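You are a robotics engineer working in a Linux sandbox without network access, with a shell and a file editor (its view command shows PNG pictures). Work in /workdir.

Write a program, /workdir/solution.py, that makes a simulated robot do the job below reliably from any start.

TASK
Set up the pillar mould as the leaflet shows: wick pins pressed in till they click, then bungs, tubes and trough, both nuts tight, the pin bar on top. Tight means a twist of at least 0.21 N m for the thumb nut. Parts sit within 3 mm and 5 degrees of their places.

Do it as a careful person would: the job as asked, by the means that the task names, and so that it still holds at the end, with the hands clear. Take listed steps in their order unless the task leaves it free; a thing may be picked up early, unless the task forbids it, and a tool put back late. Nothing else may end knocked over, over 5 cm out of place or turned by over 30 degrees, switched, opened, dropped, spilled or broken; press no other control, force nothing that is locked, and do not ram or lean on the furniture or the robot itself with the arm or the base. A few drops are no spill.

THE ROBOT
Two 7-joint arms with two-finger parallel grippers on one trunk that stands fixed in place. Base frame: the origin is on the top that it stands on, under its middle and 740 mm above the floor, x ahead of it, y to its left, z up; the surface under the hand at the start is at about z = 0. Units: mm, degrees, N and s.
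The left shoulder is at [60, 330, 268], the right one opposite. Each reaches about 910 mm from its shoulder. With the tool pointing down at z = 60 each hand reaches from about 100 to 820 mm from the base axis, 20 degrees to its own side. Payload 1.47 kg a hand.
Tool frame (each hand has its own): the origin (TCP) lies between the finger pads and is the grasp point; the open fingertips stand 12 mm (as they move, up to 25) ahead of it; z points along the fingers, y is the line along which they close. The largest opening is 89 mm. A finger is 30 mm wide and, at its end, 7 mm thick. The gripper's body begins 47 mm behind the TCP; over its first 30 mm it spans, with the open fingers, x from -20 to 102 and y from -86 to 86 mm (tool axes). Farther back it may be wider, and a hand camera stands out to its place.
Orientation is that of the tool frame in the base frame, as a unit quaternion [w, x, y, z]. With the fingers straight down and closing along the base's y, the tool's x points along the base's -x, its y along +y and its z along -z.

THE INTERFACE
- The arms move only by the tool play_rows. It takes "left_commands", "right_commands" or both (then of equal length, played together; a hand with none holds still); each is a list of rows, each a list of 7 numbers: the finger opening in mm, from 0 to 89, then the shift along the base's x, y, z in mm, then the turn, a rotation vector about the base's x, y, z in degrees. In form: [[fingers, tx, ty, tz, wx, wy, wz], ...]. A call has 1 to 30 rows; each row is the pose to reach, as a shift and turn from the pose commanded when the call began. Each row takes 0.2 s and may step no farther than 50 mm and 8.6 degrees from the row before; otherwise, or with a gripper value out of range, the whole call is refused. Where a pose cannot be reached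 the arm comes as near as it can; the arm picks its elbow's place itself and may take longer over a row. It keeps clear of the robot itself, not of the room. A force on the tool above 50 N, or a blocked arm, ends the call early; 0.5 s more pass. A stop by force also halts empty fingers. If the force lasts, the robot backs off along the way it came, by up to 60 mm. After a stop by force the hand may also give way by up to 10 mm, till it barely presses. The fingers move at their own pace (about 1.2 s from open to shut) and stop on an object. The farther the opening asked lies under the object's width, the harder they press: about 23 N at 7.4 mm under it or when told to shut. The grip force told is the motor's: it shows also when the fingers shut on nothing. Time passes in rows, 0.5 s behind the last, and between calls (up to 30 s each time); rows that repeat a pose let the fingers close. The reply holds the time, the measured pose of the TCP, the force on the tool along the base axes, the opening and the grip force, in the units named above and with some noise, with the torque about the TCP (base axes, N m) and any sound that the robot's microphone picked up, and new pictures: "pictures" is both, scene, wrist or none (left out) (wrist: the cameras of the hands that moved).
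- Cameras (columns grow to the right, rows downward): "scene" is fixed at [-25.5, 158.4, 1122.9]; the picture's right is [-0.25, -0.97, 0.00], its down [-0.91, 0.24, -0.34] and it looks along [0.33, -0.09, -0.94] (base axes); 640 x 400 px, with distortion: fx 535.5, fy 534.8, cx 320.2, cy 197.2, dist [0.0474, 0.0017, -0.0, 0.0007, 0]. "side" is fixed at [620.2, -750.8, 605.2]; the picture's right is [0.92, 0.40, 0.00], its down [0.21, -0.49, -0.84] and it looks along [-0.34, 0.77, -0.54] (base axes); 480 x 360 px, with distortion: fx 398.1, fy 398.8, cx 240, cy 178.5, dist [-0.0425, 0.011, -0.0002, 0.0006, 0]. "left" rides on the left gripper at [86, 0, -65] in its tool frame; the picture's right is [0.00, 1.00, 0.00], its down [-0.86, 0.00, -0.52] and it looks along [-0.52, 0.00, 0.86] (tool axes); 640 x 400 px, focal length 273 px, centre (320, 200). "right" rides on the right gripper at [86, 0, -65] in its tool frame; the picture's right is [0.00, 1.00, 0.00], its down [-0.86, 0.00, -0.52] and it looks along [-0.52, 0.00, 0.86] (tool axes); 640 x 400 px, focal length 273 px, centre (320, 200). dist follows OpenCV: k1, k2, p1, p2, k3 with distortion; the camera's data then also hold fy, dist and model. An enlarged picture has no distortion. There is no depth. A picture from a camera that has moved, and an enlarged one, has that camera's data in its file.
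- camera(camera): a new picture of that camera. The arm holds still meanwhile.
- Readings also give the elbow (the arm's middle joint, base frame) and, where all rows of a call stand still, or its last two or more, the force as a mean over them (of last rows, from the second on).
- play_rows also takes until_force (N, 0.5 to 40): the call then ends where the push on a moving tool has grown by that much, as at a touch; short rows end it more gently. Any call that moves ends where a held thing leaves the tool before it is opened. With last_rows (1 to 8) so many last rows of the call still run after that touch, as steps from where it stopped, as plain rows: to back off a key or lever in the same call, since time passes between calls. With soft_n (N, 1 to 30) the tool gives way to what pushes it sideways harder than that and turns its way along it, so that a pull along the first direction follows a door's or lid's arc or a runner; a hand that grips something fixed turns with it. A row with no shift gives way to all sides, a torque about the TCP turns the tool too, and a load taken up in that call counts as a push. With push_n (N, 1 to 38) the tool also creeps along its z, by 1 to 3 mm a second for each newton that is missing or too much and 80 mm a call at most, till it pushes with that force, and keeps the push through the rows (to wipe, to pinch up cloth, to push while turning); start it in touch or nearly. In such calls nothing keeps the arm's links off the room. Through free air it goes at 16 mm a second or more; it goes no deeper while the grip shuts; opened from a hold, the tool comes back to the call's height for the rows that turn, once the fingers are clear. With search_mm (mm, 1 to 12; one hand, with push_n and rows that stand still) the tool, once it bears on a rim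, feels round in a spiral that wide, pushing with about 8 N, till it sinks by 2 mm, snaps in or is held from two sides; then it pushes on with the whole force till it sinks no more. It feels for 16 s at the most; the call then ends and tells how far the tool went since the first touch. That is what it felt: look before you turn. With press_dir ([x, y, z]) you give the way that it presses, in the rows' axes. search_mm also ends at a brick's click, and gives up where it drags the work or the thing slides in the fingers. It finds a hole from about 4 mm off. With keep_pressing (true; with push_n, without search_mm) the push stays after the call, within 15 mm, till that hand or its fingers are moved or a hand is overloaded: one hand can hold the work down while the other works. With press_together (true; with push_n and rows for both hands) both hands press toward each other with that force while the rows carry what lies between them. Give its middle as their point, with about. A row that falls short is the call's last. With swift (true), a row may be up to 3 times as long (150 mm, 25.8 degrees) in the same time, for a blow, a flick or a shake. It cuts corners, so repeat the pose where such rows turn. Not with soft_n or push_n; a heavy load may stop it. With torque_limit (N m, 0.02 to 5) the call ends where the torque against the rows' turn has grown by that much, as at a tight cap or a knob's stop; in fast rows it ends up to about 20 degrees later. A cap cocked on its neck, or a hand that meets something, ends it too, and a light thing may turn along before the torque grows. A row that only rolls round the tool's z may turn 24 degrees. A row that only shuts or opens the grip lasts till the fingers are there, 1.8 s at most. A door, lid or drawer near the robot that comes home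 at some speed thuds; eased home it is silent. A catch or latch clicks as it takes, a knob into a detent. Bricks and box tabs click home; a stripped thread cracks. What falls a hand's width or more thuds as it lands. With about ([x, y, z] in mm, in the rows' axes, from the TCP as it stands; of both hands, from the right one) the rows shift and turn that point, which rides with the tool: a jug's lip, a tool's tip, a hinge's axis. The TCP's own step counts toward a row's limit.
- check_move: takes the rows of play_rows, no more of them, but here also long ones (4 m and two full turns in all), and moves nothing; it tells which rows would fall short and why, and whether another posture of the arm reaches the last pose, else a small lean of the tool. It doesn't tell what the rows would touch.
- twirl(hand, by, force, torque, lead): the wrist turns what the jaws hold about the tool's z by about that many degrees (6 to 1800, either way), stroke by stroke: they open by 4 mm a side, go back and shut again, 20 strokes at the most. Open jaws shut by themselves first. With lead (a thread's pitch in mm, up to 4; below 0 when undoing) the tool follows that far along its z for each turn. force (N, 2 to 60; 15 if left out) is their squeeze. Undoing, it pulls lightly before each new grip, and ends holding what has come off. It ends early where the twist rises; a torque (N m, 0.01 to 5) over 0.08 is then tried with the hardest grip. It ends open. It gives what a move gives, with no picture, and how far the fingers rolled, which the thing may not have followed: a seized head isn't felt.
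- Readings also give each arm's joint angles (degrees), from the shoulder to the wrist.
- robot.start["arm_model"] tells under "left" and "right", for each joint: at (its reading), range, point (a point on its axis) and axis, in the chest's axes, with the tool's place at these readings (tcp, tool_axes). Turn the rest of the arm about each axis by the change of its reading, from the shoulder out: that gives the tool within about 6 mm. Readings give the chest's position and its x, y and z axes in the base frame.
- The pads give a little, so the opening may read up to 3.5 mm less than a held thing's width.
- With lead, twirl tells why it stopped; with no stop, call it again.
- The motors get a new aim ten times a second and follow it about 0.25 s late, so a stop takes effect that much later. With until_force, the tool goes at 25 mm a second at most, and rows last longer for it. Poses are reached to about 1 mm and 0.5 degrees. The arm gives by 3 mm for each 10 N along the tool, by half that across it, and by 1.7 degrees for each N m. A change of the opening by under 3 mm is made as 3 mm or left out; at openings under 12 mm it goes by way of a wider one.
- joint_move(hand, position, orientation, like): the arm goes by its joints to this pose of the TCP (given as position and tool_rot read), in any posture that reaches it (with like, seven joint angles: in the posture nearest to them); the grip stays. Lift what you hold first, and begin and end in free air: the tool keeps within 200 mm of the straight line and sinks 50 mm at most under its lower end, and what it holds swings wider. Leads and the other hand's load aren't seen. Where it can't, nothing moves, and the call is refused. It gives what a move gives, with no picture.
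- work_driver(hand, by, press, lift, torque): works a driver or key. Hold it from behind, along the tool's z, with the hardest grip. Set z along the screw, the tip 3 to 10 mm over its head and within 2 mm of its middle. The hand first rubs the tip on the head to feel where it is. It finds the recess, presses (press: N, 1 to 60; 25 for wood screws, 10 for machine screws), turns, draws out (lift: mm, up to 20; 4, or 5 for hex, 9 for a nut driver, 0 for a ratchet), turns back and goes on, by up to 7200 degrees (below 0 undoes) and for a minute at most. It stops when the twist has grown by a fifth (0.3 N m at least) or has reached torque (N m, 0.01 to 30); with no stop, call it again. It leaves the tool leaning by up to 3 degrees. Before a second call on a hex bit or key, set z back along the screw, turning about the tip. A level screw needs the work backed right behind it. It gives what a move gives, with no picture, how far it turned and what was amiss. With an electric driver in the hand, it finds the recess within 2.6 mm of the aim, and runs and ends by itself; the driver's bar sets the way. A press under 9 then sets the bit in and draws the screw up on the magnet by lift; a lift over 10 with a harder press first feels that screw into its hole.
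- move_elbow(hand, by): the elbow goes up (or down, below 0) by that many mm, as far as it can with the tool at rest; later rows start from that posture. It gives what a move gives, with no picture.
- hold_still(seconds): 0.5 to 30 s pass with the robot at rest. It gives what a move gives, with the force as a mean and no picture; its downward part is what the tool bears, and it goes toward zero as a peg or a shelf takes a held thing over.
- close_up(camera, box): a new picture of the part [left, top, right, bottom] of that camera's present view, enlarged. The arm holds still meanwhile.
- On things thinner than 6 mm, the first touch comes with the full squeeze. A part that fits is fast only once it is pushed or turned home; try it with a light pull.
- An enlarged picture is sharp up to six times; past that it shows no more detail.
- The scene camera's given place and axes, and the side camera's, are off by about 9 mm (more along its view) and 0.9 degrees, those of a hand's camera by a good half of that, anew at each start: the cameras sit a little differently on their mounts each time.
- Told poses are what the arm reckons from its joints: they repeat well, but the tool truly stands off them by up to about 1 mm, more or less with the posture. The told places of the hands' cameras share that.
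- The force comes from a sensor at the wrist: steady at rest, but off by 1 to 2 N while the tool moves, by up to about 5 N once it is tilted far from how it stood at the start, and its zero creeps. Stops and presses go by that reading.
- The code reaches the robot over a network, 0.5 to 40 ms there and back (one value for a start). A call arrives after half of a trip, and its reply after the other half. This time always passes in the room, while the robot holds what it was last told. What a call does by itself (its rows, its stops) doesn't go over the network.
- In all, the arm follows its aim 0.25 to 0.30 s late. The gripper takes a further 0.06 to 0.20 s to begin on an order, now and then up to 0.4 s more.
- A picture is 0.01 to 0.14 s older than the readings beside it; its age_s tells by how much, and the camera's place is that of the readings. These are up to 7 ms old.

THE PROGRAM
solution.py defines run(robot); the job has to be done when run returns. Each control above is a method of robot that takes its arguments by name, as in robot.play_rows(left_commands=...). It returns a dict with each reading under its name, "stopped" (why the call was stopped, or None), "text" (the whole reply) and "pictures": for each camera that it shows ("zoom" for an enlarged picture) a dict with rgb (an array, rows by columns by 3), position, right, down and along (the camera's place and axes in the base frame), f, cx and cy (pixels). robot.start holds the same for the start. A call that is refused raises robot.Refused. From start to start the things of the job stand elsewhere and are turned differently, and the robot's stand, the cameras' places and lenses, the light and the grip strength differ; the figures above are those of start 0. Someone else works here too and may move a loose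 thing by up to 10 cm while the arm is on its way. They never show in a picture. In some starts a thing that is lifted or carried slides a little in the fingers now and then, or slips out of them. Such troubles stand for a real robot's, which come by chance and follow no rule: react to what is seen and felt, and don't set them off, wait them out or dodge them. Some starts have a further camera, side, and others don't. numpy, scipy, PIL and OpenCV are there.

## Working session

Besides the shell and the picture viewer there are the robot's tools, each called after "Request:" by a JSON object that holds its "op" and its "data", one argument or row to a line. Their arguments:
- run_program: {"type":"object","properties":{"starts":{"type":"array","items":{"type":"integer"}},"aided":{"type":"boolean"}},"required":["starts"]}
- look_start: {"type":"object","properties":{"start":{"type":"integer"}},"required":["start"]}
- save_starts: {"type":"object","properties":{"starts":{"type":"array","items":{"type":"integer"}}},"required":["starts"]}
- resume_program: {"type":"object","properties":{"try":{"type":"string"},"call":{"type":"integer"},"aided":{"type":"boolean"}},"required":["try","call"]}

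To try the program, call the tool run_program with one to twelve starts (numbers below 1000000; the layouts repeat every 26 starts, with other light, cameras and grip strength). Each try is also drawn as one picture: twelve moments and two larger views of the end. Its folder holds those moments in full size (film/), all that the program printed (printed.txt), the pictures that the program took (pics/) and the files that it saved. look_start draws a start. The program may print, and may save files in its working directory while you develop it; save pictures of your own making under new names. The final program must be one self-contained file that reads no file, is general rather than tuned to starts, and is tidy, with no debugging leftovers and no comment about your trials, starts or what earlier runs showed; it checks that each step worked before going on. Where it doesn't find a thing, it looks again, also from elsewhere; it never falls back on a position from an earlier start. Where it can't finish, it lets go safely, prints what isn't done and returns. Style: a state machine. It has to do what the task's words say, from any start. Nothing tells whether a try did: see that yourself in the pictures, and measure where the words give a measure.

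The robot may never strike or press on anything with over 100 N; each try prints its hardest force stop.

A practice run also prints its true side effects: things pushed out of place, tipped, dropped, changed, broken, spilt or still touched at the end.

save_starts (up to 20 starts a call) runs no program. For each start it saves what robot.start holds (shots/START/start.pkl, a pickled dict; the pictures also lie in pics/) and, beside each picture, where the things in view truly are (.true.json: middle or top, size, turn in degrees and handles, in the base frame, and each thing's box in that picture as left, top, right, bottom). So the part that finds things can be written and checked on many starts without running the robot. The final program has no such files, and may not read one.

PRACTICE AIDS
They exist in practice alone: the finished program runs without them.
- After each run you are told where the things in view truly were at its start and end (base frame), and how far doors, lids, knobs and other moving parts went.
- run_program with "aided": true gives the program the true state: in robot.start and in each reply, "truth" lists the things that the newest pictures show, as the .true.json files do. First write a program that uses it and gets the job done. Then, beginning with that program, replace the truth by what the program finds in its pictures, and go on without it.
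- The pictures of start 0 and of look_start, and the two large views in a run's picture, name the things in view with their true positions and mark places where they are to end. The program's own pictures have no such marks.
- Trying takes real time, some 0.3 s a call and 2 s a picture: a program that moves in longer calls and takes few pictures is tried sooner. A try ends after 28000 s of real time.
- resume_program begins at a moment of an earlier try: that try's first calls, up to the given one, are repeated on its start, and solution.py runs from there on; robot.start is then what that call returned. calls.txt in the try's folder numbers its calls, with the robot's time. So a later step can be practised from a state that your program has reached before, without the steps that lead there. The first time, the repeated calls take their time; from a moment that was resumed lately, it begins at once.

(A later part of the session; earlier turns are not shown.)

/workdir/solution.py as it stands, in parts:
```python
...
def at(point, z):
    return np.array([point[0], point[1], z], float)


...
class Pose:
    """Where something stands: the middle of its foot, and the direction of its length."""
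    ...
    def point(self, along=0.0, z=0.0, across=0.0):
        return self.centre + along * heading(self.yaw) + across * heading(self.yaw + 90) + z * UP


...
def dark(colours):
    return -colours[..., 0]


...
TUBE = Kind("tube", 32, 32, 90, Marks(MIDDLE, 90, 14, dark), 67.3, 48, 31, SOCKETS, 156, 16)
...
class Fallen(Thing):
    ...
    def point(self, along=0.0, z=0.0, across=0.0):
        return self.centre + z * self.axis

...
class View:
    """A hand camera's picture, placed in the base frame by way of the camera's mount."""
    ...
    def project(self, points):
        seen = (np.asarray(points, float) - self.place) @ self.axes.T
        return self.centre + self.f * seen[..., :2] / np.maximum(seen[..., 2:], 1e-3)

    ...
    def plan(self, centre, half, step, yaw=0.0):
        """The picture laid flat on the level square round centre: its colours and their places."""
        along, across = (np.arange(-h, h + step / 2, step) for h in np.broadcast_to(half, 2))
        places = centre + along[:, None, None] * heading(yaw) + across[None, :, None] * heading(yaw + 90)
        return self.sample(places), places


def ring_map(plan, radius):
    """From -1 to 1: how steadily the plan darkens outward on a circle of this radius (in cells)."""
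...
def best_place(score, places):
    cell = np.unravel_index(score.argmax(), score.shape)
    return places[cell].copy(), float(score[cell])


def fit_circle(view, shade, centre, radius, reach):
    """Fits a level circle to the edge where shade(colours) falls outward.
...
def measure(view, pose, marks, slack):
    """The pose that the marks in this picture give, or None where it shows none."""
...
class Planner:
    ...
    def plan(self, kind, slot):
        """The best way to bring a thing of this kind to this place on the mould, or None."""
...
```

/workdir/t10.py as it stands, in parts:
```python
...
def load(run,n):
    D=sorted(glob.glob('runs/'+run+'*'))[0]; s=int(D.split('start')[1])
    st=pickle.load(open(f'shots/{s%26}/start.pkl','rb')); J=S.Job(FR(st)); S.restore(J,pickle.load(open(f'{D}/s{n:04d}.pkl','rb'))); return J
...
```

```bash
cd /workdir; sed -n 335,349p solution.py; python3 -B - <<'E'
import json, numpy as np
from PIL import Image
import solution as S
d='runs/060_start181/pics/'
def view(n):
    p=json.load(open(d+n+'_zoom.json')); p['rgb']=np.array(Image.open(d+n+'_zoom.png').convert('RGB'))
    v=S.View(p,np.zeros(3),31,np.zeros(6))
    tcp=np.array(p['position'])-v.tool@S.CAMERA_AT
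    return S.View(p,tcp,31,np.zeros(6))
for a,b in (('705','711'),('748','754'),('774','780'),('799','805'),('824','830'),('850','856'),('875','881'),('901','907')):
    v=view(a)
    pose=S.Pose(S.at(v.tcp,v.tcp[2]-67.3),0.0)
    seen=S.measure(v,pose,S.TUBE.marks,3)
    hold=v.tool.T@((seen or pose).centre-v.tcp)
    w=view(b); p2=S.Pose(w.tcp+w.tool@hold,0.0)
    s2=S.measure(w,p2,S.TUBE.marks,6)
    print(a,b,'tcp',v.tcp.round(1),'rim at lift',None if not seen else hold.round(2),'| at carry',None if not s2 else (w.tool.T@(s2.centre-w.tcp)).round(2))
    for name,vv,pp in ((a,v,pose),(b,w,p2)):
        c,r,sh=S.fit_circle(vv,S.dark,pp.point(0,90),14,3)
        print('     ',name,'circle',(vv.tool.T@(c-vv.tcp)).round(2),round(r,2),round(sh,2))
E
md5sum solution.py
```

```text
        maps.append((ring_map(marks.shade(colours), 10) * inside, places))
    if not maps:
        return []
    play = 2 * int(2.5 / step) + 1
    together = sum(maximum_filter(score, play) for score, _ in maps)
    near = maximum_filter(together >= together.max() - 1e-6, play)
    found = []
    for along, (score, places) in zip(shown, maps):
        centre, strength = best_place(score * near, places)
        if strength > 0.33 and view.shows(centre, 5 + marks.radius / view.grain(centre)):
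            centre, radius, share = fit_circle(view, marks.shade, centre, marks.radius, 0.15 * marks.radius)
            if share > (0.55 if marks.play else 0.62) and abs(radius - marks.radius) < 0.4 + marks.play * marks.radius:
                found.append((along, centre))
    return found

705 711 tcp [ 388.3 -219.5   93.3] rim at lift None | at carry None
      705 circle [ -0.63  -0.34 -22.7 ] 12.96 0.5
      711 circle [ -0.42   0.09 -22.7 ] 12.58 0.48
748 754 tcp [ 338.9 -306.9   93. ] rim at lift None | at carry None
      748 circle [ -1.53   0.35 -22.7 ] 13.41 0.43
      754 circle [ -0.55  -0.64 -22.7 ] 12.24 0.4
774 780 tcp [ 341.4 -307.1   92.6] rim at lift None | at carry None
      774 circle [  1.29   0.95 -22.69] 13.73 0.5
      780 circle [ -0.86  -0.63 -22.7 ] 11.66 0.39
799 805 tcp [ 340.  -307.1   92.6] rim at lift None | at carry None
      799 circle [ -0.41   0.7  -22.7 ] 12.24 0.49
      805 circle [  0.28  -0.7  -22.7 ] 11.77 0.5
824 830 tcp [ 340.7 -306.9   92.6] rim at lift None | at carry None
      824 circle [  0.51   0.75 -22.7 ] 13.75 0.57
      830 circle [  0.1  -0.6 -22.7] 11.98 0.39
850 856 tcp [ 340.1 -306.9   92.5] rim at lift None | at carry None
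      850 circle [ -0.67   1.11 -22.7 ] 11.98 0.47
      856 circle [ -0.07  -0.76 -22.7 ] 11.75 0.42
875 881 tcp [ 340.7 -307.3   93.2] rim at lift None | at carry None
      875 circle [ -2.21  -0.16 -22.7 ] 12.6 0.53
      881 circle [ -0.15   0.19 -22.7 ] 12.56 0.41
901 907 tcp [ 340.5 -307.8   92.6] rim at lift None | at carry None
      901 circle [  1.11   2.33 -22.71] 14.05 0.56
      907 circle [ -0.46  -0.31 -22.7 ] 11.86 0.5
1f4da0e667123abd8dff151da0334e93  solution.py
```

```bash
cd /workdir; python3 -B - <<'E'
import json, numpy as np
from PIL import Image
import solution as S
d='runs/060_start181/pics/'
def view(n):
    p=json.load(open(d+n+'_zoom.json')); p['rgb']=np.array(Image.open(d+n+'_zoom.png').convert('RGB'))
    v=S.View(p,np.zeros(3),31,np.zeros(6))
    tcp=np.array(p['position'])-v.tool@S.CAMERA_AT
    return S.View(p,tcp,31,np.zeros(6))
def rim(v,dz):
    pose=S.Pose(S.at(v.tcp,v.tcp[2]-67.3+dz),0.0)
    colours,places=v.plan(pose.point(0,90),14+21,1.4)
    inside=np.linalg.norm(places-pose.point(0,90),axis=-1)<14
    c,st=S.best_place(S.ring_map(S.dark(colours),10)*inside,places)
    c,r,sh=S.fit_circle(v,S.dark,c,14,2.1)
    return (v.tool.T@(c-v.tcp))[:2].round(1),round(st,2),round(r,2),round(sh,2)
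for dz in (-4,0,4):
  print('dz',dz)
  for a,b in (('678','684'),('705','711'),('748','754'),('774','780'),('799','805'),('824','830'),('850','856'),('875','881')):
    print('  ',a,*rim(view(a),dz),' | ',b,*rim(view(b),dz))
E
md5sum solution.py
```

```text
dz -4
   678 [ 7.6 11.2] 0.09 13.83 0.5  |  684 [-7.2  4.8] 0.14 13.06 0.48
   705 [-11.7   4.4] 0.09 14.21 0.51  |  711 [-11.8   1.4] 0.16 13.62 0.39
   748 [-13.5  -1.1] 0.1 13.06 0.46  |  754 [-12.8   1. ] 0.11 13.42 0.4
   774 [-15.2   0.6] 0.09 13.56 0.49  |  780 [-12.6   1. ] 0.1 13.5 0.34
   799 [-13.7   1.2] 0.11 12.94 0.41  |  805 [-12.7   2.1] 0.11 12.44 0.44
   824 [-14.4   1.2] 0.11 13.42 0.42  |  830 [-13.5   1.6] 0.1 13.33 0.39
   850 [-13.7   1.4] 0.1 12.22 0.36  |  856 [-13.5   1.6] 0.11 13.46 0.44
   875 [-14.6  -0.3] 0.1 13.92 0.5  |  881 [-11.4   3.8] 0.1 13.45 0.43
dz 0
   678 [  0.5 -11.2] 0.02 13.6 0.42  |  684 [-12.1   3.1] 0.15 13.85 0.51
   705 [-8.2  4.8] 0.1 14.06 0.61  |  711 [-7.2  2.7] 0.13 13.43 0.36
   748 [-5.2  4.1] 0.09 13.26 0.47  |  754 [-11.3   4. ] 0.14 12.53 0.5
   774 [-8.3  2.6] 0.08 14.41 0.41  |  780 [-11.5   3.3] 0.12 14.12 0.5
   799 [-6.7  3. ] 0.1 13.74 0.48  |  805 [-11.7   4.5] 0.14 12.21 0.34
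   824 [-6.7  1. ] 0.11 12.46 0.42  |  830 [-12.2   3.5] 0.12 13.93 0.47
   850 [-6.9  3.4] 0.11 13.79 0.56  |  856 [-11.2   4.3] 0.12 12.26 0.41
   875 [-6.5  1.5] 0.08 14.32 0.49  |  881 [-11.9   4.4] 0.14 12.02 0.39
dz 4
   678 [ -3.6 -10.5] 0.09 13.25 0.41  |  684 [-11.2   3.3] 0.12 13.4 0.48
   705 [-12.2   4.7] 0.09 13.78 0.62  |  711 [-11.4   2.9] 0.1 13.31 0.39
   748 [  0.1 -15.3] 0.11 12.93 0.58  |  754 [-12.    3.1] 0.11 13.49 0.49
   774 [ -4.9 -14.3] 0.11 13.84 0.59  |  780 [-11.6   3.3] 0.1 13.54 0.39
   799 [  0.9 -14.1] 0.11 12.93 0.5  |  805 [-12.5   4.1] 0.11 11.69 0.32
   824 [  0.8 -15.5] 0.11 13.22 0.53  |  830 [-11.1   3.4] 0.1 13.47 0.37
   850 [  0.8 -15.3] 0.1 13.34 0.47  |  856 [-11.9   3.3] 0.1 13.04 0.49
   875 [  0.  -14.6] 0.11 13.09 0.57  |  881 [-12.    2.2] 0.11 13.46 0.5
1f4da0e667123abd8dff151da0334e93  solution.py
```

```bash
cd /workdir; grep -nE "^CAMERA_(AT|AXES)" -A1 solution.py; grep -n "    def look" -A16 solution.py | head -40; python3 -B - <<'E'
import json, numpy as np
from PIL import Image
import solution as S
d='runs/060_start181/pics/'
for n in ('705','711','748','754'):
    p=json.load(open(d+n+'_zoom.json')); p['rgb']=np.array(Image.open(d+n+'_zoom.png').convert('RGB'))
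    v=S.View(p,np.zeros(3),31,np.zeros(6))
    tcp=np.array(p['position'])-v.tool@S.CAMERA_AT
    v=S.View(p,tcp,31,np.zeros(6))
    print(n,p['rgb'].shape,p['f'],p['cx'],p['cy'],tcp.round(1),v.project(tcp+[0,0,22.7]).round(1), v.tool.round(2).tolist())
E
```

```text
22:CAMERA_AT = np.array([86.0, 0.0, -65.0])
23:CAMERA_AXES = np.array([[0.0, 1.0, 0.0], [-0.8561, 0.0, -0.5168], [-0.5168, 0.0, 0.8561]])
24-PICTURE, FOCAL = np.array([640, 400]), 273.0
863:    def look(self, target=None, span=None):
864-        """A picture: the whole view, or enlarged so that it shows span mm round the target."""
865-        seen = None if target is None else (turn(self.mount[3:]) @ CAMERA_AXES
866-                                            @ (self.tool.T @ (target - self.place) - CAMERA_AT - self.mount[:3]))
867-        size = 40 if seen is None else int(np.clip(np.ceil(FOCAL * span / max(seen[2], 1) / 5), 7, 40))
868-        if size == 40:
869-            reply = self.robot.camera(camera=self.name)
870-        else:
871-            half = size * np.array([8, 5])
872-            middle = np.clip(PICTURE / 2 + FOCAL * seen[:2] / seen[2], half, PICTURE - half).astype(int)
873-            reply = self.robot.close_up(camera=self.name, box=[*map(int, middle - half), *map(int, middle + half)])
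874-        view = View(reply["pictures"][self.name if size == 40 else "zoom"], self.place, self.gap, self.mount)
875-        if self.wood is not None:
876-            view.wood[:2] = self.wood
877-        return view
878-
879-
--
1638:    def look_round(self, hand, angles):
1639-        views = []
1640-        for outward in angles:
1641-            self.go(hand, *self.room.outlook(hand, outward, 330 if outward < -60 else 380))
1642-            views.append(hand.look())
1643-            if hand is self.left and not self.room.base:
1644-                self.room.edge = max(self.room.edge, table_edge(views) - 12)
1645-        hand.wood = np.median([view.wood[:2] for view in views], axis=0)
1646-        for view in views:
1647-            view.wood[:2] = hand.wood
1648-        return views
1649-
1650-    def overview(self):
1651-        """Pictures of the whole table."""
1652-        views = []
1653-        for hand in self.hands:
1654-            self.travel(hand, *self.room.outlook(hand, 70))
--
1834:    def look_again(self):
1835-        self.take_stock(self.overview())
1836-        return self.lose(self.kind, self.room.base.centre) if self.room.missing(self.kind) else self.choose
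1837-
705 (400, 640, 3) 606.1 302.2 6.7 [ 388.3 -219.5   93.3] [302.3 395.7] [[0.97, 0.26, 0.0], [0.26, -0.97, -0.0], [0.0, 0.0, -1.0]]
711 (400, 640, 3) 545.5 306.0 26.0 [287.6 109.8 250.2] [306.  375.8] [[0.52, 0.85, 0.0], [0.85, -0.52, 0.0], [0.0, 0.0, -1.0]]
748 (400, 640, 3) 606.1 304.4 6.7 [ 338.9 -306.9   93. ] [304.4 395.9] [[1.0, 0.0, -0.0], [0.0, -1.0, 0.0], [-0.0, -0.0, -1.0]]
754 (400, 640, 3) 545.5 306.0 28.0 [287.4  54.7 248.9] [306.  378.1] [[0.52, 0.85, -0.0], [0.85, -0.52, -0.0], [-0.0, 0.0, -1.0]]
```

```bash
cd /workdir; python3 -B - <<'E'
import json, numpy as np
from PIL import Image
import solution as S
d='runs/060_start181/pics/'
def view(n):
    p=json.load(open(d+n+'_zoom.json')); p['rgb']=np.array(Image.open(d+n+'_zoom.png').convert('RGB'))
    v=S.View(p,np.zeros(3),31,np.zeros(6))
    tcp=np.array(p['position'])-v.tool@S.CAMERA_AT
    return S.View(p,tcp,31,np.zeros(6))
def rim(v,z):
    pose=S.Pose(S.at(v.tcp,z),0.0)
    colours,places=v.plan(pose.point(0,90),14+21,1.4)
    inside=np.linalg.norm(places-pose.point(0,90),axis=-1)<14
    c,st=S.best_place(S.ring_map(S.dark(colours),10)*inside,places)
    c,r,sh=S.fit_circle(v,S.dark,c,14,2.1)
    return (v.tool.T@(c-v.tcp))[:2].round(1),'score',round(st,2),'r',round(r,2),'share',round(sh,2)
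for dz in (-4,0):
  print('dz',dz)
  for a,b in (('678','684'),('705','711'),('748','754'),('774','780'),('799','805'),('824','830'),('850','856'),('875','881'),('901','907'),('926','932')):
    v,w=view(a),view(b)
    print('  ',a,*rim(v,dz),' | ',b,*rim(w,dz+w.tcp[2]-v.tcp[2]))
E
md5sum solution.py
```

```text
dz -4
   678 [3.3 2.8] score 0.43 r 14.59 share 0.69  |  684 [3.3 2.8] score 0.4 r 14.55 share 0.8
   705 [2.5 2.9] score 0.45 r 13.93 share 0.93  |  711 [1.7 2.8] score 0.36 r 14.56 share 0.73
   748 [3.7 2.8] score 0.45 r 13.97 share 0.98  |  754 [5.9 2.8] score 0.28 r 14.0 share 0.7
   774 [3.2 2.8] score 0.45 r 13.98 share 0.98  |  780 [2.4 2.7] score 0.31 r 14.71 share 0.7
   799 [3.7 2.8] score 0.44 r 13.96 share 0.99  |  805 [2.9 2.8] score 0.31 r 14.69 share 0.67
   824 [3.2 2.7] score 0.45 r 13.95 share 0.99  |  830 [2.5 2.7] score 0.31 r 14.69 share 0.64
   850 [3.8 2.8] score 0.44 r 13.96 share 0.96  |  856 [3.  2.8] score 0.29 r 14.7 share 0.66
   875 [3.6 2.6] score 0.45 r 13.95 share 0.99  |  881 [2.8 2.6] score 0.3 r 14.65 share 0.66
   901 [3.7 2.7] score 0.45 r 13.98 share 0.99  |  907 [3.  2.7] score 0.29 r 14.73 share 0.64
   926 [3.6 2.7] score 0.45 r 13.97 share 0.98  |  932 [2.8 2.7] score 0.3 r 14.7 share 0.64
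dz 0
   678 [7.9 2.7] score 0.32 r 13.77 share 0.69  |  684 [7.9 2.6] score 0.3 r 13.74 share 0.8
   705 [7.1 2.7] score 0.35 r 13.16 share 0.93  |  711 [6.3 2.6] score 0.28 r 13.76 share 0.73
   748 [8.3 2.6] score 0.34 r 13.19 share 0.98  |  754 [10.4  2.6] score 0.21 r 13.22 share 0.7
   774 [7.8 2.6] score 0.33 r 13.2 share 0.98  |  780 [7.  2.5] score 0.25 r 13.89 share 0.7
   799 [8.3 2.6] score 0.34 r 13.18 share 0.99  |  805 [7.6 2.7] score 0.25 r 13.87 share 0.67
   824 [7.9 2.5] score 0.32 r 13.17 share 1.0  |  830 [7.1 2.5] score 0.26 r 13.87 share 0.64
   850 [8.4 2.6] score 0.34 r 13.18 share 0.96  |  856 [7.7 2.6] score 0.25 r 13.87 share 0.66
   875 [8.2 2.5] score 0.32 r 13.18 share 0.98  |  881 [7.4 2.5] score 0.25 r 13.85 share 0.66
   901 [8.3 2.5] score 0.33 r 13.19 share 1.0  |  907 [7.6 2.5] score 0.25 r 13.91 share 0.64
   926 [8.2 2.5] score 0.33 r 13.2 share 0.98  |  932 [7.4 2.5] score 0.25 r 13.88 share 0.64
1f4da0e667123abd8dff151da0334e93  solution.py
```

```bash
cd /workdir; nproc; for s in 181 182 183 184 185 186 187 188 189 190; do d=runs/060_start$s; echo "$s first $(ls -tr $d/pics | head -1 | xargs -I{} stat -c %y $d/pics/{} | cut -c12-19) last $(ls -t $d/pics | head -1 | xargs -I{} stat -c %y $d/pics/{} | cut -c12-19) film $(stat -c %y $d/film.png | cut -c12-19) sol $(stat -c %y $d/solution.py | cut -c12-19) calls $(wc -l < $d/calls.txt)"; done; for d in runs/05[0-9]_* ; do echo "$(basename $d) $(stat -c %y $d/solution.py | cut -c12-19) $(stat -c %y $d/film.png 2>/dev/null| cut -c12-19)"; done | tail -40; stat -c %y solution.py; grep -n "^class Marks" -A10 solution.py; cat build.sh
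```

```text
2
181 first 00:00:00 last 00:00:00 film 00:00:00 sol 16:04:10 calls 1182
182 first 00:00:00 last 00:00:00 film 00:00:00 sol 16:04:37 calls 772
183 first 00:00:00 last 00:00:00 film 00:00:00 sol 16:04:32 calls 685
184 first 00:00:00 last 00:00:00 film 00:00:00 sol 16:04:32 calls 939
185 first 00:00:00 last 00:00:00 film 00:00:00 sol 16:05:03 calls 767
186 first 00:00:00 last 00:00:00 film 00:00:00 sol 16:04:09 calls 806
187 first 00:00:00 last 00:00:00 film 00:00:00 sol 16:04:08 calls 728
188 first 00:00:00 last 00:00:00 film 00:00:00 sol 16:04:09 calls 827
189 first 00:00:00 last 00:00:00 film 00:00:00 sol 16:04:35 calls 704
190 first 00:00:00 last 00:00:00 film 00:00:00 sol 16:04:58 calls 881
053_start81 10:08:03 00:00:00
054_start104 10:22:14 00:00:00
054_start105 10:21:53 00:00:00
054_start106 10:21:30 00:00:00
054_start108 10:21:50 00:00:00
054_start109 10:21:50 00:00:00
054_start110 10:21:29 00:00:00
054_start113 10:22:14 00:00:00
054_start115 10:21:29 00:00:00
054_start117 10:21:29 00:00:00
054_start119 10:22:15 00:00:00
054_start122 10:22:14 00:00:00
054_start124 10:21:49 00:00:00
055_start115  
056_start115 12:02:59 00:00:00
057_start124 12:20:29 00:00:00
058_start131 12:33:37 00:00:00
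058_start134 12:33:34 00:00:00
058_start137 12:34:00 00:00:00
058_start138 12:34:08 00:00:00
058_start141 12:33:08 00:00:00
058_start142 12:33:09 00:00:00
058_start145 12:33:09 00:00:00
058_start146 12:34:04 00:00:00
058_start149 12:34:08 00:00:00
058_start151 12:33:32 00:00:00
058_start153 12:33:35 00:00:00
058_start155 12:33:10 00:00:00
059_start157 14:19:50 00:00:00
059_start159 14:19:51 00:00:00
059_start160 14:19:50 00:00:00
059_start162 14:19:20 00:00:00
059_start165 14:20:24 00:00:00
059_start166 14:19:52 00:00:00
059_start169 14:19:22 00:00:00
059_start170 14:19:21 00:00:00
059_start173 14:20:22 00:00:00
059_start176 14:19:21 00:00:00
059_start178 14:20:21 00:00:00
059_start180 14:20:26 00:00:00
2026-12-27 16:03:04.211187477 +0000
118:class Marks:
119-    """A row of level circles by which a thing is measured; shade falls outward across their rims."""
120-    places: tuple
121-    z: float
122-    radius: float
123-    shade: object
124-    play: float = 0.08      # the share by which a circle's radius may seem off
125-
126-
127-@dataclass(frozen=True, eq=False)
128-class Kind:
#!/bin/bash
# build.sh [snapshot.pkl]  -> solution.py with the debugging harness;  build.sh final -> clean
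cd /workdir; python3 -c "
import glob
open('solution.py','w').write('\n\n\n'.join(open(f).read().strip('\n') for f in sorted(glob.glob('src/[a-z]_*.py')))+'\n')"
[ "$1" = final ] && exit
cat dbg2.py >> solution.py
python3 -c "import sys; print('RESUME =', repr(open(sys.argv[1],'rb').read()) if len(sys.argv)>1 else None)" $1 >> solution.pystat: cannot statx 'runs/055_start115/solution.py': No such file or directory
```

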